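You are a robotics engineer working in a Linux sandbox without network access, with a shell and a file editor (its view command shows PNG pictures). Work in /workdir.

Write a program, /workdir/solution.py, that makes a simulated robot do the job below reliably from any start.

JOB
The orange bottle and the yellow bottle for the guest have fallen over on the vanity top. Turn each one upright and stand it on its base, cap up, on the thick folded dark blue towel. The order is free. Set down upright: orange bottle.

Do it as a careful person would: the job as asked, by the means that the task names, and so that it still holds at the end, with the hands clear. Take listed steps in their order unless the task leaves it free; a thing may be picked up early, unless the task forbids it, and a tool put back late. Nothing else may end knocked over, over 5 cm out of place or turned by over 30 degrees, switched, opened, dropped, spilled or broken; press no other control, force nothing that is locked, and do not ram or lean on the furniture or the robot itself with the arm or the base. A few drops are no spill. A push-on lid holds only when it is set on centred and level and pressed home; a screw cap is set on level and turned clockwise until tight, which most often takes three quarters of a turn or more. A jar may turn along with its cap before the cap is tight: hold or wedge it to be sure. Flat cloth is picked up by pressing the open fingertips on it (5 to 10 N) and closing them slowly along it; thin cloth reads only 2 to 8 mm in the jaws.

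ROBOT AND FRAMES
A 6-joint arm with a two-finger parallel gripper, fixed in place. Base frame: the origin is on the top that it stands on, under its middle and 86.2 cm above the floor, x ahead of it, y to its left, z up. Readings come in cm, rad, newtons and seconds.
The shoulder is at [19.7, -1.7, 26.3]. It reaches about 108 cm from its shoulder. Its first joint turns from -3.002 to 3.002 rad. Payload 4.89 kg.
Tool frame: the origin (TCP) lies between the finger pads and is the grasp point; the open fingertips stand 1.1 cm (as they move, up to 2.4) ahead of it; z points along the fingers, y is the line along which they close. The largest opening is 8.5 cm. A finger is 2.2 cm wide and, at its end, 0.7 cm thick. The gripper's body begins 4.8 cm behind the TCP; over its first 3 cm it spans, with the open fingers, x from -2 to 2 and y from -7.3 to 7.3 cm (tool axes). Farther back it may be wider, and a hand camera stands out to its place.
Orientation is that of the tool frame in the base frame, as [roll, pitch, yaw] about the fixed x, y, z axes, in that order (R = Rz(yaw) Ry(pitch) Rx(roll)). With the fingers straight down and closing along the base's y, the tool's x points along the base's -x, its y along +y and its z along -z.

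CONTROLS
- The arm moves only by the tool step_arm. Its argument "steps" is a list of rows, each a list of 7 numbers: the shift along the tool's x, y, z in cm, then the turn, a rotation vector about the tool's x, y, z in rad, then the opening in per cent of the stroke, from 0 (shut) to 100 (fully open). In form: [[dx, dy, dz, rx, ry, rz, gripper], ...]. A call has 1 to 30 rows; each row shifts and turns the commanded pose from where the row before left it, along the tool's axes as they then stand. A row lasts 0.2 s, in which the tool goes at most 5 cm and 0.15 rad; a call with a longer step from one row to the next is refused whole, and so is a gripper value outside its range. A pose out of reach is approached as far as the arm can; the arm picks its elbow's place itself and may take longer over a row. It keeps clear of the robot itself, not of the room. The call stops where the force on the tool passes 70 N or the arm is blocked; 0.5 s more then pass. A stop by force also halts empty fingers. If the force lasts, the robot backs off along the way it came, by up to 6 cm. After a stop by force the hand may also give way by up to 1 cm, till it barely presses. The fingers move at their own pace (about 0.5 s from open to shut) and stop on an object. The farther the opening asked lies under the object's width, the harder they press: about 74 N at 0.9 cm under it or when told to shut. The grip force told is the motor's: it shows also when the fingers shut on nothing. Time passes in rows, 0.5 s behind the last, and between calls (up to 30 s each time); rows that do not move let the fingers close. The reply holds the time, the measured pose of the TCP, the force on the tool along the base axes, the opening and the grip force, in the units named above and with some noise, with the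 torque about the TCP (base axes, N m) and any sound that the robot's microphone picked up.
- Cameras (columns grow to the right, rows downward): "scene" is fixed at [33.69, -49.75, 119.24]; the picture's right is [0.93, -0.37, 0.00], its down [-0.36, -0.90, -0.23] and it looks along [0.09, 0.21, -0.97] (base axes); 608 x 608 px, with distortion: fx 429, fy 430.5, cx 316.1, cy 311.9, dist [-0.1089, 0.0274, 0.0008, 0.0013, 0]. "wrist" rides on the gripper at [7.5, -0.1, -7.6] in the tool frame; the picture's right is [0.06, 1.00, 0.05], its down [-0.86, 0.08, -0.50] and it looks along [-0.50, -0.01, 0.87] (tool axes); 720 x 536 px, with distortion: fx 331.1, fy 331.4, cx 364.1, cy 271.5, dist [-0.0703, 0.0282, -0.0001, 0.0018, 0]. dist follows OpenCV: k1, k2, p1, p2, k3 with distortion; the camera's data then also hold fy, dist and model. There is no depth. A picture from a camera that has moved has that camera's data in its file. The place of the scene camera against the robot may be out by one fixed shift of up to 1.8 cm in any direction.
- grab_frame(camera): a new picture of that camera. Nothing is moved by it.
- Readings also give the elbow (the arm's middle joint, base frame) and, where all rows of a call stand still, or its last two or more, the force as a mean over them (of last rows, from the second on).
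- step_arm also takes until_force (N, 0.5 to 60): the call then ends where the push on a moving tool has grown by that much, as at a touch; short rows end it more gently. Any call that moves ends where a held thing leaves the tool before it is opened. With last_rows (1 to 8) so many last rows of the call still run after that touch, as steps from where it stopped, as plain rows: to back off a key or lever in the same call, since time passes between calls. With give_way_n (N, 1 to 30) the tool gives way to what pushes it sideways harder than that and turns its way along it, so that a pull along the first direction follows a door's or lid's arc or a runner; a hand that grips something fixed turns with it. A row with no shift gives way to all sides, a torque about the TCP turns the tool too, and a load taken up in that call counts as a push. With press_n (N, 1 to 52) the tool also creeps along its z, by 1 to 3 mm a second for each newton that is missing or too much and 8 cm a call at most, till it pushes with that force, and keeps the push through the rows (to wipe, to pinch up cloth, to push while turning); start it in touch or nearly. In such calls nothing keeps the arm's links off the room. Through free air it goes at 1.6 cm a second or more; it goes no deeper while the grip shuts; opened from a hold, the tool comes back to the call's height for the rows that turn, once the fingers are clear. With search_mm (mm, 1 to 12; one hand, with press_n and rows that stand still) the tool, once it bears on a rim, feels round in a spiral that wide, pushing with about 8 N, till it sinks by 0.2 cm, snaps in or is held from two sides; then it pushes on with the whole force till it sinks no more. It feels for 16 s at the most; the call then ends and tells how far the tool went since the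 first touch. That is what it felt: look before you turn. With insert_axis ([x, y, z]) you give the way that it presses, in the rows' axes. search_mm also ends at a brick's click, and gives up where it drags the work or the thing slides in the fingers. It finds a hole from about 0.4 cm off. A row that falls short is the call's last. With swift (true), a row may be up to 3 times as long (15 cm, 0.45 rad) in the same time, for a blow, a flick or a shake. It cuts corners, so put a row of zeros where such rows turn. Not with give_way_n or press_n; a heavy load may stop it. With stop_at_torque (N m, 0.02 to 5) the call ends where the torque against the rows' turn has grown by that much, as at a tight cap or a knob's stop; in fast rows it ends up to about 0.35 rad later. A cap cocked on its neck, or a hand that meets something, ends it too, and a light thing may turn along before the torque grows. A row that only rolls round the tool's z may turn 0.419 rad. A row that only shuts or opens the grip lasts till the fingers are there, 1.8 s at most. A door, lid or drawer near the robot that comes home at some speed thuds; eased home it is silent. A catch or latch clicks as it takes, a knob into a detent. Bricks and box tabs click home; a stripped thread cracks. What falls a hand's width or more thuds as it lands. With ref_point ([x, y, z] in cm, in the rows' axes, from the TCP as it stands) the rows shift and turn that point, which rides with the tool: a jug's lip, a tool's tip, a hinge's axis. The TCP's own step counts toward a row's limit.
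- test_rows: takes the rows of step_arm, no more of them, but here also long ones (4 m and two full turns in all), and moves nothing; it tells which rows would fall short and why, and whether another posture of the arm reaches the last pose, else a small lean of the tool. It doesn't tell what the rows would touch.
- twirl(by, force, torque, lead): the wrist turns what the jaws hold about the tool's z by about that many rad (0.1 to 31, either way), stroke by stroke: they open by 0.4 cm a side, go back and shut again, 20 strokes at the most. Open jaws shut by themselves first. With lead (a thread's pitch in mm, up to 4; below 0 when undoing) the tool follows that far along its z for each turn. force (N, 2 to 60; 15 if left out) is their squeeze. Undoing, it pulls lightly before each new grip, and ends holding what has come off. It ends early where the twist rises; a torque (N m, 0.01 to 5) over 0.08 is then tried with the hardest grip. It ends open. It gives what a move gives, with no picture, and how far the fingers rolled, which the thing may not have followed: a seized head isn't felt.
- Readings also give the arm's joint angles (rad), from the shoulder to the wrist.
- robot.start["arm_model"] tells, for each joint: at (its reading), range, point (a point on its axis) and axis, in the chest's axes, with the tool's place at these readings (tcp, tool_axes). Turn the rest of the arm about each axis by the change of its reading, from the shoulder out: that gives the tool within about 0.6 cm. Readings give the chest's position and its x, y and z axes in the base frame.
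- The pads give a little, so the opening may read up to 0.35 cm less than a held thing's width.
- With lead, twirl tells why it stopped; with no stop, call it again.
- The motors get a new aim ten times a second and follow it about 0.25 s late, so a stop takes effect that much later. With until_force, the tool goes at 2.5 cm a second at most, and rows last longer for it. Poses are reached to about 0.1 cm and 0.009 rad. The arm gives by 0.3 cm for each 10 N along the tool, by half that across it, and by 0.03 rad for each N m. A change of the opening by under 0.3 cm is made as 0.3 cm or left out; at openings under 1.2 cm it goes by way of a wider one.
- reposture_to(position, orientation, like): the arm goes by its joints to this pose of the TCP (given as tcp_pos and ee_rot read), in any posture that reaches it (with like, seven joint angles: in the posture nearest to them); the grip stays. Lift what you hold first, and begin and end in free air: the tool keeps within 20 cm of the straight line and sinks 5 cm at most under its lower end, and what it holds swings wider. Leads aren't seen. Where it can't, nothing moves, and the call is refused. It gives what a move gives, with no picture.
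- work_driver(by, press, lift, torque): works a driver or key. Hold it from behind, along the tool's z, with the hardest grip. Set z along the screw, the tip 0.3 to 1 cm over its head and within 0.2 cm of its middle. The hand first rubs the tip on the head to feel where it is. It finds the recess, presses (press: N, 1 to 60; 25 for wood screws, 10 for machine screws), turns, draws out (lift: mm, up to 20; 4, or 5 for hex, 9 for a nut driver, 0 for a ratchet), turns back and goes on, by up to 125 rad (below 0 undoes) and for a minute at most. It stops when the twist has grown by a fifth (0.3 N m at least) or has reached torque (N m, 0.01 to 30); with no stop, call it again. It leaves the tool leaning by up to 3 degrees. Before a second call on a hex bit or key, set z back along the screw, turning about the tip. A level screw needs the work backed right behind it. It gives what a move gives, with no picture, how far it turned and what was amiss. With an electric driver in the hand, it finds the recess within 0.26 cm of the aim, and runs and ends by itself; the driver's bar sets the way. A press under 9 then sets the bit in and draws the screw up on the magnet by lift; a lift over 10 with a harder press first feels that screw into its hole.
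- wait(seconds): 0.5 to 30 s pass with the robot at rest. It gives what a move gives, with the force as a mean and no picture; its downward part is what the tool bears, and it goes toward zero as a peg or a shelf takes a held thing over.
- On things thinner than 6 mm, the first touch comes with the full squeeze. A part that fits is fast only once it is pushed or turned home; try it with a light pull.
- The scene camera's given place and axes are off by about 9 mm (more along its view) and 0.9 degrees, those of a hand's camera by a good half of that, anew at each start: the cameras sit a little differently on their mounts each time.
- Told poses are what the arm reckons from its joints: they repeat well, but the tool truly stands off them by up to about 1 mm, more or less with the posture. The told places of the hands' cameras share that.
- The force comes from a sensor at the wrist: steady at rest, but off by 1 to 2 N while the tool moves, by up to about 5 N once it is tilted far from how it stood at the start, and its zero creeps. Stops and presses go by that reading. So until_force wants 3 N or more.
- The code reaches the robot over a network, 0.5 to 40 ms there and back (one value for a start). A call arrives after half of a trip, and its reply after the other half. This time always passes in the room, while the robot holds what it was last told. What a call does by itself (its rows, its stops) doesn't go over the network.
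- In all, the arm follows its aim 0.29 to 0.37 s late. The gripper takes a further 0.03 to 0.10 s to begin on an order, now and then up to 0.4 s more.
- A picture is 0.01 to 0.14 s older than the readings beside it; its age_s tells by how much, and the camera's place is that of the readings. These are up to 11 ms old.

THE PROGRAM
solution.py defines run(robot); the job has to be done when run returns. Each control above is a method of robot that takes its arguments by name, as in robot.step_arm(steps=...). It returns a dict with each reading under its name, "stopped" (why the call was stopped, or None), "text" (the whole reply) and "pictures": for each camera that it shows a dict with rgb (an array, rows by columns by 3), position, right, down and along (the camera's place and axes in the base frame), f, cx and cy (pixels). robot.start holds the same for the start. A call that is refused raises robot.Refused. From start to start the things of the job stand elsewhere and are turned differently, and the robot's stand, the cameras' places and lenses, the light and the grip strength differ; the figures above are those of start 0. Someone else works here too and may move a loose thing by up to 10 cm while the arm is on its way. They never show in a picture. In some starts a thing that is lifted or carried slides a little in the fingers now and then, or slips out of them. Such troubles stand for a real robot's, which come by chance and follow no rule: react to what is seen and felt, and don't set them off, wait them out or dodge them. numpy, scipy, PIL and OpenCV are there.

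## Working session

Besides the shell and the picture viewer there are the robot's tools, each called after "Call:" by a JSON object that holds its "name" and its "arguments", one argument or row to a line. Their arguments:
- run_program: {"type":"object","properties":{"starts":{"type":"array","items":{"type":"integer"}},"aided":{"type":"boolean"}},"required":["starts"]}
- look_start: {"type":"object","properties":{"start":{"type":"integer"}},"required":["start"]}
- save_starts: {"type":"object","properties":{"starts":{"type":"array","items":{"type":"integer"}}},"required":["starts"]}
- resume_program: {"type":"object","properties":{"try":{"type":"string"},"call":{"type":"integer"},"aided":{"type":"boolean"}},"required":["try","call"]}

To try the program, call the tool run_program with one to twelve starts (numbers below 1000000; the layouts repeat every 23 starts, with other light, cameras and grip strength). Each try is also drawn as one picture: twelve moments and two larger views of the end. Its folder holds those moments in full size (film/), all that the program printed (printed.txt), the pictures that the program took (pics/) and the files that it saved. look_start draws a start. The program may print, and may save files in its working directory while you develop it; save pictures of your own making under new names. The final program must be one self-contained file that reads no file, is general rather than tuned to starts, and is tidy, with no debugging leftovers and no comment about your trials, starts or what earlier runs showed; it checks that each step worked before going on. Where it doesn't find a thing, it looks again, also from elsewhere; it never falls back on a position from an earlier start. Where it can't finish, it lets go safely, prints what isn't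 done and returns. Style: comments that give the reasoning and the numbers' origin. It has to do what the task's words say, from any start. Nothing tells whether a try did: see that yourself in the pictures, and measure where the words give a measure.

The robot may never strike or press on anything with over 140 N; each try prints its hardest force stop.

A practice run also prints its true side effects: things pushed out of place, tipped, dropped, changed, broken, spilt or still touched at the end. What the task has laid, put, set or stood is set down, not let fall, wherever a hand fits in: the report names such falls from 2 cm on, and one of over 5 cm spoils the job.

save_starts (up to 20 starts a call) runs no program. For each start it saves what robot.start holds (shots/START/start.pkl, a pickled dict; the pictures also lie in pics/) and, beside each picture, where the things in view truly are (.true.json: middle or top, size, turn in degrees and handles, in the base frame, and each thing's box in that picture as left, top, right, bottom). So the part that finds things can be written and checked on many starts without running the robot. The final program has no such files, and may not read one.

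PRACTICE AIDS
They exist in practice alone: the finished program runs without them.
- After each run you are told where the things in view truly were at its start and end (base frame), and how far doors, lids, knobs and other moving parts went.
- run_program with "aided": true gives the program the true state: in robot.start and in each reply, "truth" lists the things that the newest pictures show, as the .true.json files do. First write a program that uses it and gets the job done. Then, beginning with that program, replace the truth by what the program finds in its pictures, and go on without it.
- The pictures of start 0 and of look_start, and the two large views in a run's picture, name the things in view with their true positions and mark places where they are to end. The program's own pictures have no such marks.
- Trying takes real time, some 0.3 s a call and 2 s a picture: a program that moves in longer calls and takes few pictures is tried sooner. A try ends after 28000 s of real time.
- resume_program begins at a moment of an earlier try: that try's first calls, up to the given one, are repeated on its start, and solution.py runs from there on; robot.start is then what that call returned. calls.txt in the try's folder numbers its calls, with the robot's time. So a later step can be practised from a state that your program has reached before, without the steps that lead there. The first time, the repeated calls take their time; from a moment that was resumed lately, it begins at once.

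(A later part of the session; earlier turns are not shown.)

View /workdir/tmp/a.png

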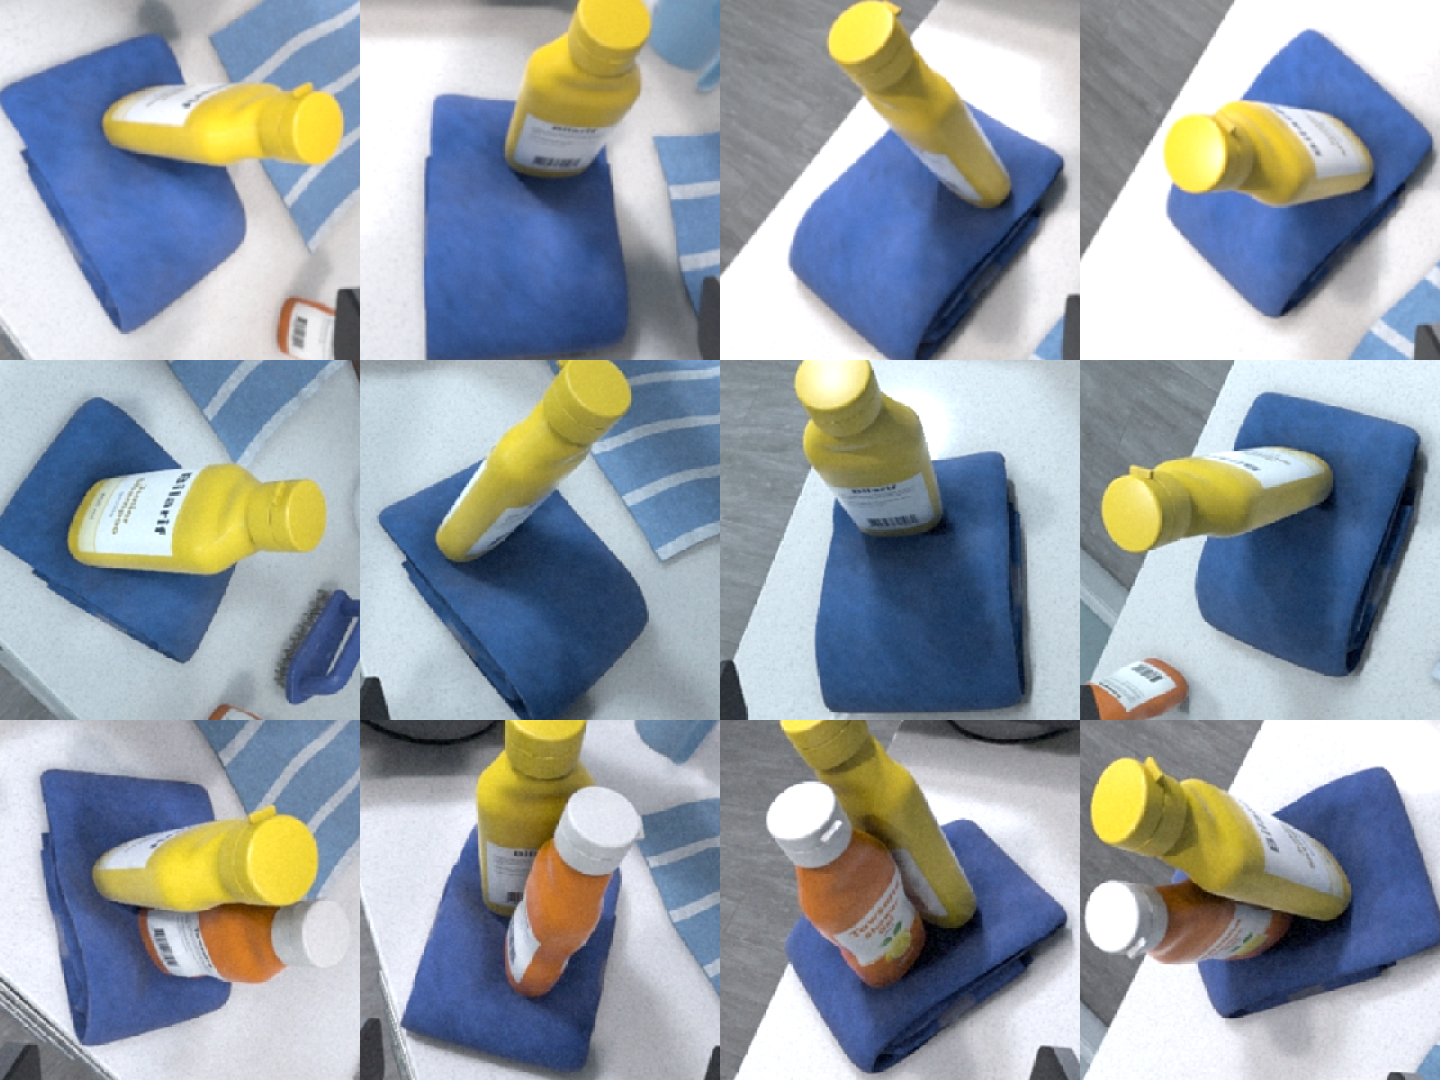

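```bash
cd /workdir && ls && wc -l src/*.py && cat src/g_job.py
```

```text
__pycache__
build.sh
dev
log.txt
pics
runs
shots
solution.py
src
start0
tmp
  163 src/a_geo.py
  255 src/b_view.py
  320 src/c_bottle.py
  248 src/d_room.py
  277 src/e_plan.py
   93 src/f_arm.py
  481 src/g_job.py
 1837 total


# --------------------------------------------------------------------- job

SHAPES = (YELLOW, ORANGE)  # the broader one first: its flat face finds the surer rest against the other
PRESS = 8.0  # this much more than a bottle's weight packs the soft towel into a seat
UPRIGHT = 14 * DEG  # with more lean a bottle's weight is no longer over its foot: it has fallen
MOST_MOVES = 40  # the job takes three; the rest are for mishaps
MOST_REGRIPS = 8  # after so many, a loose hold has to do


def other(shape):
    return YELLOW if shape is ORANGE else ORANGE


class Load:
    """The bottle in the jaws. It may slide along or across itself there, and turn between the pads."""

    def __init__(self, bottle, view):
        self.bottle, self.width = bottle, view.width
        self.plumb = bottle.lean < UPRIGHT  # whether it has hung upright all the time, with nothing to turn it
        self.weight = 3.0  # a usual weight, until it has been lifted
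        first, length = bottle.pose.inverse() @ view.tool, bottle.length
        sag, swing = (1.5, 24) if self.plumb else (3.5, 36)  # its weight draws a lying bottle out, and turns it
        self.slips = grid_of(np.arange(-1, length - first.p[2], 0.5), np.arange(-sag, 2.1, 0.5),
                             np.arange(-swing, swing + 1, 4) * DEG).reshape(-1, 3)
        along, across, turned = self.slips.T[..., None]
        self.holds = Pose(first.p + along * UP + across * unit(level(first.R[:, 2])), first.R @ turn(turned * [0, 1, 0]))
        self.now = np.abs(self.slips).sum(1).argmin()

        # For each of these holds: the jaws' opening, and which pixels would have the bottle's colour.
        pad = self.holds.apply(grid_of([-1, 0, 1], [0], np.linspace(-1.6, 1.6, 5)).reshape(-1, 3))
        widths = 2 * length * bottle.shape.depth(pad / length, np.abs(first.R[:2, 1]).argmax()).max(1)
        self.widths = widths - widths[self.now] + view.width
        self.pixels, rays = view.rays_into_jaws()
        self.looks = np.array([bottle.shape.meets_colour(hold.apply(rays) / length) for hold in self.holds])
        self.trust = np.where(self.looks[self.now] == self.coloured_in(view), 1.0, 0.3)  # less where the model errs

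    @property
    def hold(self):
        """The tool's pose in the bottle's frame."""
        return self.holds[self.now]

    @property
    def loose(self):
        """Whether it has slid out to the fingertips, or hangs by its neck, where the pads no longer keep it straight."""
        along, across, turned = self.slips[self.now]
        return across < -1.2 or (self.bottle.lean < UPRIGHT and (along > 2.75 or abs(turned) > 6 * DEG))

    def held_by(self, tool):
        return self.bottle.at(tool @ self.hold.inverse())

    def coloured_in(self, view):
        return view.sample(view.colour(self.bottle.shape.colour), self.pixels) > 0.5

    def track(self, view):
        """Take the hold that best explains picture and opening; a change has to explain the more, the larger it is."""
        costs = (self.looks != self.coloured_in(view)) @ self.trust
        costs += 25 * np.maximum(np.abs(self.widths - view.width) - 0.05, 0)
        change = self.slips - self.slips[self.now]
        costs += 3 * change.any(1) + np.abs(change) @ [0.7, 2.0, 80 if self.plumb else 35]
        self.now = np.argmin(costs + 4 * np.maximum(-change[:, 0], 0))  # it hardly ever slides up


class Job:
    def __init__(self, robot):
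        self.arm = Arm(robot)
        self.room = Room(self.arm.overview(), self.arm.told_camera)
        self.calibrated = False
        self.sights = {}  # for each shape, the views in which it was last found
        self.missed = {}  # for each shape that a look did not find, the bottle as it was expected
        self.blocked = []  # tool poses at which the hand met something
        self.load = None
        self.regrips = 0

    # Moving and looking

    def go(self, path, pace, **guard):
        """Follow a path, at whose end the hand has to arrive."""
        stopped = self.arm.follow(path, pace, **guard)
        distance, angle = self.arm.pose.off(path[-1])
        if stopped or distance > 1.0 or angle > 4 * DEG:
            self.check_grip()
            if self.load and "left the tool" in str(stopped):
                raise Slid("the bottle slid in the fingers")
            self.blocked.append(self.arm.pose)
            raise Trouble(f"the hand ended {distance:.1f} cm short of its goal ({stopped or 'not stopped'})")

    def slide(self, goal, pace, **guard):
        self.go(line(self.arm.pose, goal), pace, **guard)

    def travel(self, goal):
        """Go round everything to a pose: briskly through free air, slowly and feeling where it gets tight."""
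        load = (self.load.bottle, self.load.hold) if self.load else ()
        found = route(self.room, self.arm.pose, goal, self.arm.width, *load)
        if not found:
            raise Trouble("there is no clear way for the hand")
        _, path, crowding = found
        if load:
            self.load.plumb &= max(self.load.held_by(tool).lean for tool in path) < UPRIGHT
        tight = ndimage.maximum_filter1d(crowding, 5)[1:] > 0.3
        cuts = [0, *np.nonzero(np.diff(tight))[0] + 1, len(tight)]
        for begin, end in zip(cuts, cuts[1:]):
            if tight[begin]:
                self.go(path[begin:end + 1], 1.0, until_force=15)
            else:
                self.go(path[begin:end + 1], 3.0 if load else 4.5)
        self.arm.rest()

    def watch(self, eye, target, twist=0.0):
        with contextlib.suppress(Trouble):  # a picture from as far as the hand got will do
            self.travel(watch_pose(self.room, eye, target, twist))
        return self.arm.look()

    def survey(self, offset):
        """Look over the whole top within reach, and map it."""
        room, arm = self.room, self.arm
        # The camera zigzags, so that no straight edge runs along all of its steps, and the hand twists.
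        zigzag = np.array([0, -7, 7, 0, -7, 7, 0, -7, 7, -1]) + offset
        twists = (0.8, 0.5, 0.1, -0.3, -0.6, -0.6, -0.3, 0.1, 0.3, 0.0)
        stops = [([26 + 58 * part, 12 + 12 * part + aside, 52], [14 + 84 * part, 24 + 8 * part, 10 * part], twist)
                 for part, aside, twist in zip(np.linspace(0, 1, len(zigzag)), zigzag, twists)]
        views = [self.watch(room.at(eye), room.at(target), twist) for eye, target, twist in reversed(stops)]
        if not self.calibrated:
            arm.seat, self.calibrated = calibrate(views), True
            room.camera = arm.told_camera @ arm.seat
            for view in views:
                view.pose = view.told @ arm.seat
        room.take_in(surface_points(views))
        self.study(views, (-8, 122), (-6, room.MIRROR))

    def look_round(self, place):
        """Look at what is near a place, from four sides."""
        target = level(place) + UP * np.clip(place[2], 8, 16)
        sides = np.arctan2(*(place - HUB)[1::-1]) + np.array([-125, -45, 45, 125]) * DEG
        eyes = target + 22 * heading(sides) + 30 * UP
        if np.linalg.norm(eyes[-1] - self.arm.pose.p) < np.linalg.norm(eyes[0] - self.arm.pose.p):
            eyes = eyes[::-1]
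        views = [self.watch(eye, target) for eye in eyes]
        x, y, _ = self.room.local(place)
        self.study(views, (x - 26, x + 26), (max(y - 26, -6), min(y + 26, self.room.MIRROR)))

    def study(self, views, along, across):
        """Find bottles and towel in this part of the top; a bottle that was there and is not found counts as missing."""
        room = self.room

        def cells(step, heights):
            return room.at(grid_of(np.arange(*along, step), np.arange(*across, step), room.table + np.array(heights)))

        def covered(place, margin):
            x, y, _ = room.local(place)
            return along[0] + margin < x < along[1] - margin and across[0] < y < across[1] - margin

        for shape in SHAPES:
            if shape not in room.bottles or covered(room.bottles[shape].middle, 8):
                known = self.missed[shape] = room.bottles.pop(shape, self.missed.get(shape))
                bottle = known and known.confirmed(room.sights_of(known, views))
                if not bottle:
                    unhidden = [view.without(room.bottles.values(), shape.colour) for view in views]
                    bottle = find_bottle(shape, unhidden, cells(1.5, np.arange(1, 32, 1.5)), known and known.length)
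                if bottle:
                    room.bottles[shape], self.sights[shape] = bottle, room.sights_of(bottle, views)
        views = [view.without(room.bottles.values()) for view in views]
        if room.towel is None or covered(room.towel.pose.p, 16):
            room.towel = find_towel(views, cells(0.5, [Towel.THICKNESS / 2])[:, :, 0]) or room.towel
        room.map()
        room.map_bare(views, cells(0.5, [0.0])[:, :, 0])

    def stands(self, shape):
        """Whether this bottle was last seen upright on the towel."""
        bottle, towel = self.room.bottles.get(shape), self.room.towel
        return bool(bottle and towel and bottle.lean < UPRIGHT and towel.inside(bottle.pose.p) > 1.5
                    and bottle.pose.p[2] < towel.pose.p[2] + 1)

    # Taking a bottle

    def choose(self, bottle, plans):
        """The best of these grips and standing poses for which the robot confirms the whole way."""
        def cost(plan):
            offsets = [pose.off(met) for pose in (plan[1].take, plan[2] @ plan[1].hold) for met in self.blocked]
            return plan[0] + 0.7 * sum(distance < STAND_OFF and angle < 8 * DEG for distance, angle in offsets)

        least, best = np.inf, None
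        for plan in sorted(plans, key=cost)[:80]:
            if cost(plan) > least:
                break
            _, grip, stand = plan
            down = stand @ grip.hold
            there = route(self.room, self.arm.pose, grip.take.backed(STAND_OFF), OPEN)
            carry = route(self.room, grip.take.shifted(LIFT * UP), arrival(down), grip.width, bottle, grip.hold)
            if there and carry and cost(plan) + carry[0] < least and self.arm.can_follow(Pose.join(
                    [there[1][10::10], grip.take, carry[1][::5], down.shifted(-UP), down.backed(STAND_OFF)])):
                least, best = cost(plan) + carry[0], (grip, stand)
        if best is None:
            raise NoWay(f"no way was found to move the {bottle.shape.colour} bottle")
        return best

    def confirm(self, bottle):
        """The bottle as a new, close picture and the earlier ones show it; it has to be where it was."""
        view = self.arm.look()
        views = [view] + self.sights[bottle.shape]
        seen = bottle.fitted(views, NEAR)
        if seen.gap_to(bottle) > 2.0 or seen.match([view]) < FAIR_MATCH:
            raise Trouble(f"the {bottle.shape.colour} bottle is not where it was")
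        self.room.bottles[bottle.shape], self.sights[bottle.shape] = seen, views
        return seen

    def take(self, bottle, grip):
        """Grip the bottle and lift it."""
        arm = self.arm
        self.travel(grip.take.backed(STAND_OFF))
        seen = self.confirm(bottle)
        change = seen.pose @ bottle.pose.inverse()
        place = change.apply(grip.take.p)
        place[2] = max(place[2], min(grip.take.p[2] - 0.2, self.room.table + 3))
        take = Pose(place, turn(UP * turn_vector(change.R)) @ grip.take.R)
        before = take.backed(STAND_OFF - 1)
        self.go(Pose.join([line(arm.pose, before), line(before, take)]), 0.5, until_force=7)
        empty = arm.rest()
        load = self.load = self.close_on(seen)
        with contextlib.suppress(Slid):
            self.slide(take.shifted(LIFT * UP), 1.2)
        load.weight = max(empty - arm.rest(), 1.5)  # the sensor is good to about 1 N
        self.check_hold()
        self.check_firm(take if self.room.on_top(seen) else None)

    def close_on(self, bottle):
        """Shut the jaws on a bottle, which they centre and turn square."""
        arm = self.arm
        arm.grip(0)
        tool, pose = arm.pose, bottle.pose
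        if bottle.lean < 3 * DEG:  # it stands on a flat foot, straighter than pictures can tell
            pose = Pose(bottle.middle - 0.5 * bottle.length * UP, axes_from(UP, pose.R[:, 0]))
        height = pose.inverse().apply(tool.p)[2]
        across = pose.R.T @ tool.R[:, 1]
        k = np.abs(across[:2]).argmax()
        width = 2 * bottle.length * bottle.shape.section(height / bottle.length)[k]
        if not -0.8 < arm.width - width < 1.2:  # it reads wider while the bottle sits askew
            raise Trouble(f"the jaws shut to {arm.width:.1f} cm on a bottle of {width:.1f} cm")
        R = turn(turn_between(np.sign(across[k]) * pose.R[:, k], tool.R[:, 1])) @ pose.R
        gripped = tool.apply(tool.inverse().apply(pose.apply(height * UP)) * [1, 0, 1])
        return Load(bottle.at(Pose(gripped - height * R[:, 2], R)), arm.look())

    def check_grip(self):
        if self.load and self.arm.width < 0.8 * self.load.width:
            self.arm.rest()  # for the jaws to shut, if they are empty
        if self.load and self.arm.width < 0.4:
            load, self.load = self.load, None
            self.room.bottles[load.bottle.shape] = load.held_by(self.arm.pose)
            raise Trouble(f"the {load.bottle.shape.colour} bottle has slipped out of the fingers")

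    def check_hold(self):
        """Make sure that the bottle is still held, and note how it sits in the fingers."""
        self.check_grip()
        self.load.track(self.arm.look())

    def check_firm(self, put_back=None):
        """Give up a loose hold for a new one; with a tool pose, the bottle is put back there at once."""
        if self.load.loose and self.regrips < MOST_REGRIPS:
            self.regrips += 1
            if put_back is not None:
                self.lower(put_back.shifted(-UP))
                self.open_up()
            raise Trouble("the bottle slid too far in the fingers")

    # Standing it up

    def carry(self, stand, over):
        """Bring the held bottle to a pose over the one in which it is to stand, however it slides in the fingers."""
        load = self.load
        for _ in range(3):
            with contextlib.suppress(Slid):
                self.travel(arrival(stand @ load.hold))
            self.check_hold()
            if self.arm.pose.off(arrival(stand @ load.hold))[0] < 4.5:
                break
        for _ in range(3):
            with contextlib.suppress(Slid):
                self.slide(over @ load.hold, 1.0, until_force=15)
            self.arm.rest()
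            self.check_hold()
            if load.held_by(self.arm.pose).gap_to(load.bottle.at(over)) < 0.5:
                break

    def withdraw(self, bottle):
        """Draw the open hand away from a bottle."""
        self.room.bottles[bottle.shape], self.sights[bottle.shape] = bottle, []
        self.go(reachable(line(self.arm.pose, self.arm.pose.backed(STAND_OFF))), 1.2)
        self.arm.grip(OPEN)

    def lower(self, goal, pace=0.12):
        """Go toward this pose until something bears the bottle, and tell whether it does."""
        for _ in range(4):  # a jolt can stop the hand too, so a stop counts only if it comes again at once
            before = self.arm.pose
            stopped = self.arm.follow(reachable(line(before, goal)), pace, until_force=self.load.weight + 3)
            self.check_grip()
            if not stopped or self.arm.pose.off(before)[0] < 0.4:
                break
        return bool(stopped)

    def open_up(self):
        """Let go of a bottle on something hard: a little at first, for it to settle between the fingers."""
        self.load = None
        for opening in (self.arm.width + 0.5, self.arm.width + 1.5, OPEN):
            self.arm.grip(opening)

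    def set_on_top(self, stand):
        """Stand the held bottle on the hard top."""
        arm, load = self.arm, self.load
        self.carry(stand, stand.shifted(HOVER * UP))
        if not (self.lower(stand.shifted(1.5 * UP) @ load.hold, 0.5) or self.lower(stand.shifted(-5 * UP) @ load.hold)):
            raise Trouble("the bottle did not come down on the top")
        foot = load.held_by(arm.pose).pose
        self.open_up()
        bottle = load.bottle.at(Pose([*foot.p[:2], stand.p[2]], axes_from(UP, foot.R[:, 0])))
        self.withdraw(bottle)
        self.confirm(bottle)

    def seat(self, way_down):
        """Press the bottle into the towel along these poses, then ease off until the towel bears just its weight."""
        arm, load, room = self.arm, self.load, self.room
        free = arm.rest()
        way_down = Pose.join([way_down, way_down[-1].shifted(-5 * UP)])
        arm.follow(Pose.join([arm.pose, way_down @ load.hold]), 0.4, until_force=load.weight + PRESS)
        push = arm.rest() - free
        self.check_hold()
        if push < 1.5 or load.held_by(arm.pose).pose.p[2] > room.towel.pose.p[2] + 1:
            self.blocked.append(arm.pose)
            raise Trouble("the bottle did not come down on the towel")
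        for _ in range(8):
            if abs(push - load.weight) < 0.4:
                break
            # The push doubles with each 0.35 cm or so.
            ease = np.clip(0.5 * np.log(max(push, 0.5) / load.weight), -0.3, 0.7)
            self.slide(arm.pose.shifted(ease * UP), 0.2)
            push = arm.rest() - free

    def let_go(self, bottle, steadying, palm_step):
        """Ease fingers and palm off a seated bottle by small steps, from the pose in which they steady it.

        On the soft towel a bottle topples if it is let go at once, but it stays once it has come to rest.
        If it follows the hand instead, it is set right again.
        """
        arm, width = self.arm, max(self.arm.width, self.load.width)
        self.load = None
        away = -unit(level(steadying.R[:, 2]))
        for _ in range(4):
            arm.grip(width + 0.4)
            arm.follow(line(arm.pose, steadying), 0.2, until_force=6)
            for wider in (0.75, 1.1):
                arm.follow(line(arm.pose, arm.pose.shifted(palm_step * away)), 0.03)
                arm.rest(1.5)
                arm.grip(width + wider)
            arm.rest(1.5)
            trace, before = bottle.traced(arm.look(), 0.8), arm.pose
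            arm.grip(width + 2.1)
            arm.follow(line(before, before.shifted(0.8 * away)), 0.05)
            arm.rest(1.5)
            view = arm.look()
            # At the hand's height it has stayed, or has followed either finger, the palm, or both.
            moves = [back * away + aside * before.R[:, 1] for back in (0, 0.8) for aside in (0, 0.5, -0.5)]
            stayed, *followed = [trace.at(trace.pose.shifted(move)).match([view], 0.15) for move in moves]
            if stayed > max(followed) - 0.1:
                break
        arm.grip(roomy(width))
        self.withdraw(bottle)

    def stand_on_top(self, shape):
        bottle = self.room.bottles[shape]
        grip, stand = self.choose(bottle, plans_for_top(self.room, bottle, grips_for(self.room, bottle)))
        self.take(bottle, grip)
        self.set_on_top(stand)

    def stand_first(self, shape):
        bottle = self.room.bottles[shape]
        second = self.room.bottles.get(other(shape), bottle)
        grip, stand = self.choose(bottle, plans_for_first(self.room, bottle, second))
        self.take(bottle, grip)
        over = stand.shifted((SINK + HOVER) * UP)
        self.carry(stand, over)
        self.check_firm()
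        self.room.dents.append(stand.p)
        self.seat(line(over, stand))
        self.let_go(self.load.held_by(self.arm.pose), self.arm.pose, 0.0)
        self.look_round(self.room.bottles[shape].middle)

    def stand_second(self, shape):
        bottle, first = self.room.bottles[shape], self.room.bottles[other(shape)]
        grip, stand = self.choose(bottle, plans_for_second(self.room, bottle, first))
        self.take(bottle, grip)
        bottle = self.load.bottle
        way_down = Pose.join([beside(first, bottle, stand.R, rise) for rise in np.linspace(SINK + HOVER, 0, 9)])
        stand = way_down[-1]
        self.carry(stand, way_down[0])
        self.check_firm()
        self.seat(way_down)
        # The palm takes the first bottle's thrust, and rights it a little, till both have settled.
        hold = grip.hold.shifted(min(self.load.hold.p[2] - grip.hold.p[2], 1.5) * UP)
        nudge = (palm_gaps(bottle, hold) + NUDGE) * unit(level(hold.R[:, 2]))
        self.let_go(bottle.at(stand), stand @ hold.shifted(nudge), 0.15)
        self.look_round((first.middle + self.room.bottles[shape].middle) / 2)

    # Deciding what to do next

    def next_move(self):
        """The move that the bottles call for as they were last seen, and the bottle to be moved; None if there is none."""
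        room = self.room
        done = [shape for shape in SHAPES if self.stands(shape)]
        left = [shape for shape in SHAPES if shape in room.bottles and shape not in done]
        if not left or room.towel is None:
            return None
        if done and room.towel.inside(room.bottles[left[0]].points()).max() > -1.0:
            return self.stand_on_top, done[0]  # alone, it would topple as the other is taken off the towel
        for shape in left:
            if room.bottles[shape].lean > UPRIGHT:
                return self.stand_on_top, shape
        if not done:
            return self.stand_first, left[0]
        first = room.bottles[done[0]]
        side = leaning_side(first)
        # With too little lean it may topple the other way; leaning sideways, it may slide off the second's edge.
        sound = side @ first.axis > 2 * DEG and abs(np.cross(UP, side) @ first.axis) < (2.4 + 0.6 * len(room.dents)) * DEG
        if not (sound and plans_for_second(room, room.bottles[left[0]], first)):
            return self.stand_first, done[0]
        return self.stand_second, left[0]

    def put_down(self):
        """Be rid of the held bottle: stand it on the bare top, or else lower it till something bears it."""
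        arm, load = self.arm, self.load
        arm.follow(reachable(line(arm.pose, arm.pose.shifted(LIFT * UP))), 0.5, until_force=15)
        grip = Grip(0.0, arm.pose, load.hold, load.width)
        for _, _, stand in plans_for_top(self.room, load.held_by(arm.pose), [grip])[::4]:
            if self.load:
                with contextlib.suppress(Trouble):
                    self.set_on_top(stand)
        if self.load:
            self.lower(arm.pose.shifted((self.room.table - arm.pose.p[2]) * UP), 0.4)
            self.room.bottles[load.bottle.shape] = load.held_by(arm.pose)
            self.open_up()

    def recover(self, shape):
        """Get the hand free, and look for the bottle that it was after."""
        arm, room = self.arm, self.room
        if self.load:
            with contextlib.suppress(Trouble):
                self.put_down()
        bottle = room.bottles[shape]
        arm.grip(OPEN)
        if np.linalg.norm(arm.pose.p - bottle.middle) < 0.6 * bottle.length:
            arm.follow(reachable(line(arm.pose, arm.pose.backed(STAND_OFF))), 1.0, until_force=15)
        self.look_round(bottle.middle)

    def do(self):
        """Work until both bottles are seen to stand on the towel; gives the last trouble met."""
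        room, trouble, stuck = self.room, None, 0
        for _ in range(MOST_MOVES):
            for offset in (0.0, 6.0, -5.0):  # each further survey looks from other places
                if room.towel is None or len(room.bottles) < len(SHAPES):
                    self.survey(offset)
            step = self.next_move()
            if step is None or stuck > 2:
                break
            move, shape = step
            if stuck:  # stood elsewhere and turned, the bottle may be easier to take
                move = self.stand_on_top
            try:
                move(shape)
                stuck = 0
            except Trouble as error:
                trouble, stuck = error, stuck + 1 if isinstance(error, NoWay) else 0
                self.recover(shape)
        return trouble


def run(robot):
    job = Job(robot)
    trouble = job.do()
    for shape in SHAPES:
        if not job.stands(shape):
            why = trouble if shape in job.room.bottles and job.room.towel else "it or the towel was not found"
            print(f"Not done: the {shape.colour} bottle was not seen to stand on the towel ({why}).")
```

```bash
cd /workdir && cat dev/v1.py && cat dev/hook.py && cat build.sh
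```

```text
DARK=(0.08,0.2);PT=35;PP=80;W0=0.3;PS=40;K0=3;STEP=18
class Load:
    """The bottle in the jaws. It may slide along or across itself there, turn between the pads, and sit askew."""

    def __init__(self, bottle, skew, view, hand):
        self.bottle, self.width, self.hand = bottle, view.width, hand
        self.plumb = bottle.lean < UPRIGHT
        self.weight = 3.0
        self.square = bottle.pose.inverse() @ view.tool
        self.pixels, self.rays = view.rays_into_jaws()
        self.trust = 1.0
        slips = np.outer(np.linspace(0, skew, 21), [0, 0, 0, 1])
        self.slip = slips[np.argmin(self.wrong(slips, view).sum(1) + PS * np.abs(slips[:, 3]))]
        self.trust = np.where(self.wrong(self.slip[None], view)[0] > 0, W0, 1.0)
        self.give = self.widths(self.slip[None])[0] - view.width

    def holds(self, slips):
        along, across, turned, skew = slips.T[..., None]
        inward = unit(level(self.square.R[:, 2]))
        return Pose(self.square.p + along * UP + across * inward, turn(skew * inward) @ self.square.R @ turn(turned * [0, 1, 0]))

    @property
    def hold(self):
        return self.holds(self.slip)

    def held_by(self, tool):
        return self.bottle.at(tool @ self.hold.inverse())

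    def widths(self, slips):
        shape, length = self.bottle.shape, self.bottle.length
        pad = self.holds(slips).apply(grid_of([-1, 0, 1], [0], np.linspace(-1.6, 1.6, 5)).reshape(-1, 3))
        square = 2 * length * shape.depth(pad / length, np.abs(self.square.R[:2, 1]).argmax()).max(1)
        return square / np.cos(slips[:, 3]) + 2.2 * np.abs(slips[:, 3])

    def wrong(self, slips, view):
        shape = self.bottle.shape
        coloured = view.sample(view.colour(shape.colour), self.pixels) > 0.5
        sure = np.maximum(coloured, np.interp(view.sample(view.balanced().max(2), self.pixels), DARK, (0, 1)))
        looks = np.array([shape.meets_colour(hold.apply(self.rays) / self.bottle.length) for hold in self.holds(slips)])
        return (looks != coloured) * sure * self.trust

    def track(self, view):
        def costs(slips):
            change = slips - self.slip
            return (self.wrong(slips, view).sum(1) + 25 * np.maximum(np.abs(self.widths(slips) - self.give - view.width) - 0.05, 0)
                    + K0 * change.any(1) + np.abs(change) @ [0.7, 2.0, PP if self.plumb else PT, PP if self.plumb else PS] + 4 * np.maximum(-change[:, 0], 0)
                    + 20 * np.maximum(-ball_gaps(placed(self.holds(slips), self.hand), self.bottle.balls()) - 0.3, 0))
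        random = np.random.default_rng(0)
        slips = self.slip + random.normal(0, [0, 0.8, 0.06 if self.plumb else 0.25, 0.02], (500, 4))
        slips[:, 0] = random.uniform(0, 1, 500) ** 2 * (self.bottle.length - self.square.p[2])
        for spread in (1, 0.8, 0.6, 0.4, 0.3, 0.2):
            slips[-1] = self.slip
            slips = np.repeat(slips[np.argsort(costs(slips))[:15]], 12, 0)
            noise = random.normal(0, spread, slips.shape) * [0.5, 0.5, 0.07, 0.04]
            noise[::12] = 0
            slips += noise * (random.random(slips.shape) < 0.6)
        self.slip = slips[costs(slips).argmin()]

def close_on(self, bottle):
        arm = self.arm
        arm.grip(0)
        tool, pose = arm.pose, bottle.pose
        if bottle.lean < 3 * DEG:  # it stands on a flat foot, straighter than pictures can tell
            pose = Pose(bottle.middle - 0.5 * bottle.length * UP, axes_from(UP, pose.R[:, 0]))
        height = pose.inverse().apply(tool.p)[2]
        across = pose.R.T @ tool.R[:, 1]
        k = np.abs(across[:2]).argmax()
        squaring = turn_between(np.sign(across[k]) * pose.R[:, k], tool.R[:, 1])
        R = turn(squaring) @ pose.R
        gripped = tool.apply(tool.inverse().apply(pose.apply(height * UP)) * [1, 0, 1])
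        v=arm.look()
        return Load(bottle.at(Pose(gripped - height * R[:, 2], R)), squaring @ R @ unit(level(R.T @ tool.R[:, 2])), v, hand_balls(v.tool.inverse()@v.pose,arm.width)[FINGER_BALLS:])
Job.close_on=close_on


# ======================= DEV HOOK =======================
import pickle, time, traceback, functools
_LOG=open('log.txt','w'); _T={}; _N=[0]; _S={'t':0,'calls':0}
np.set_printoptions(precision=2,suppress=True,linewidth=200)
def log(*a):
    _LOG.write('%6.1f '%_S['t']+' '.join('%.2f'%x if isinstance(x,(float,np.floating)) else str(x) for x in a)+'\n');_LOG.flush()
def _true(shape):
    name='shower gel bottle' if shape.colour=='orange' else 'junior shampoo bottle'
    if name not in _T or name+' flip lid' not in _T: return None
    b=_T[name];l=_T[name+' flip lid'];c=np.array(b['centre']);z=unit(np.array(l['centre'])-c)
    if b['_n']!=l['_n']: return None
    return Bottle(shape,Pose(c-z*b['size'][2]/2,axes_from(z,np.array(l['axis']))),b['size'][2])
def _f(v,d=1): return '('+','.join('%.*f'%(d,x) for x in v)+')'
def _bd(b):
    if b is None: return 'None'
    s='%s%s lean %.1f L %.1f'%(b.shape.colour[0],_f(b.middle,0),b.lean/DEG,b.length);t=_true(b.shape);R=b.pose.R
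    if t: s+=' | err%s ax%s yaw%.0f true%s L %.1f'%(_f((b.middle-t.middle)@R),_f(((b.axis-t.axis)@R)[:2]/DEG),np.degrees(np.arctan((t.pose.R[:,0]@R[:,1])/(t.pose.R[:,0]@R[:,0]))),_f((t.axis@axes_from(UP,R[:,0]+1e-6))[:2]/DEG) if t.lean<.5 else '%.0f'%(t.lean/DEG),t.length)
    else:
        t=_T.get('shower gel bottle' if b.shape.colour=='orange' else 'junior shampoo bottle')
        if t: s+=' | err%s truetilt %s'%(_f((b.middle-t['centre'])@R),t.get('tilt'))
    return s
def _hd(hold,b): return 'tilt%.1f h%.3f s%.2f cam%+.0f'%(np.degrees(np.arcsin(-hold.R[2,2])),hold.p[2]/b.length,-hold.p[:2]@unit(hold.R[:2,2]),np.sign(hold.R[2,0]))
class _Robot:
    def __init__(s,r): s.r=r;s.start=r.start;s.Refused=r.Refused;s.last=r.start
    def __getattr__(s,name):
        def f(**kw):
            r=getattr(s.r,name)(**kw);_S['calls']+=1
            if 't' in r: _S['t']=r['t']
            if 'tcp_pos' in r: s.last=r
            for t in r.get('truth') or []: _T[t['name']]=dict(t,_n=_S['calls'])
            if name=='grab_frame':
                pickle.dump(dict(r,reading={k:v for k,v in s.last.items() if k not in('pictures','truth')}),open('snap%03d.pkl'%_N[0],'wb'));log('    snap',_N[0],kw['camera']);_N[0]+=1
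            elif name=='test_rows': log('    test',r.get('would fall short'),'|',r['text'][:60])
            else: log('    #%d'%_S['calls'],name,len(kw.get('steps',[])),{k:v for k,v in kw.items() if k!='steps'} or '',r['tcp_pos'],'F',r.get('mean force',r['ft_force']),'w',r['gripper_width'],r['finger_force'],'q',np.array(r['joint angles'])[[0,1,3,4,5,6]],' '.join('%s%s'%(t['name'][0],t.get('tilt')) for t in r.get('truth') or [] if t['name'] in('shower gel bottle','junior shampoo bottle')),r['stopped'] or '',*[(k,r[k]) for k in r if 'sound' in k or 'hear' in k])
            return r
        return f
def _wrap(cls,name,after):
    f=getattr(cls,name)
    def g(self,*a,**k):
        t0=time.process_time()
        try: r=f(self,*a,**k)
        except Exception as e:
            log('!!',name,repr(e));raise
        try: log(name,*['(%.0fs)'%(time.process_time()-t0)]*(time.process_time()-t0>1.5),*after(self,r,*a))
        except Exception as e: log('HOOK',name,repr(e))
        return r
    setattr(cls,name,g)
def _state(j):
    r=j.room;tw=r.towel
    pickle.dump(dict(seat=(j.arm.seat.p,j.arm.seat.R),vanity=(r.vanity.p,r.vanity.R),side=r.side,camera=(r.camera.p,r.camera.R),table=r.table,towel=tw and (tw.pose.p,tw.pose.R,tw.half,tw.blue),bottles=[(b.pose.p,b.pose.R,b.length) if b else None for b in map(r.bottles.get,(ORANGE,YELLOW))],bare=r.bare,points=r.points),open('room%03d.pkl'%_N[0],'wb'))
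    return ['table',r.table,'towel',tw and _f(tw.pose.p)+_f(2*tw.half),_T.get('folded hand towel',{}).get('centre'),*['\n         '+_bd(r.bottles.get(s)) for s in SHAPES]]
_wrap(Job,'survey',lambda j,r,*a:_state(j));_wrap(Job,'look_round',lambda j,r,*a:_state(j))
_wrap(Job,'choose',lambda j,r,b,*a:['cost',r[0].cost,_hd(r[0].hold,b),'w',r[0].width,'uv',j.room.towel.pose.inverse().apply(r[1].p)[:2],'yaw',np.degrees(np.arctan2(*(j.room.towel.pose.R.T@r[1].R[:,0])[1::-1]))])
_wrap(Job,'confirm',lambda j,r,*a:[_bd(r)])
_wrap(Job,'check_hold',lambda j,r,*a:['in_hand','slip'+_f(j.load.slips[j.load.now]*[1,1,57.3]),_hd(j.load.hold,j.load.bottle),_bd(j.load.held_by(j.arm.pose))])
_wrap(Job,'close_on',lambda j,r,*a:[_hd(r.hold,r.bottle),_bd(r.bottle)])
for _n in('stand_on_top','stand_first','stand_second','put_down','recover'): _wrap(Job,_n,lambda j,r,*a:['DONE'])
_run=run
def run(robot):
    try: _run(_Robot(robot))
    except Exception: log(traceback.format_exc());print(traceback.format_exc()[-300:])
#!/bin/bash
cd /workdir; if [ "$1" = final ]; then cat src/*.py > solution.py; else cat src/*.py dev/hook.py $2 > solution.py; fi; python -m py_compile solution.py
```

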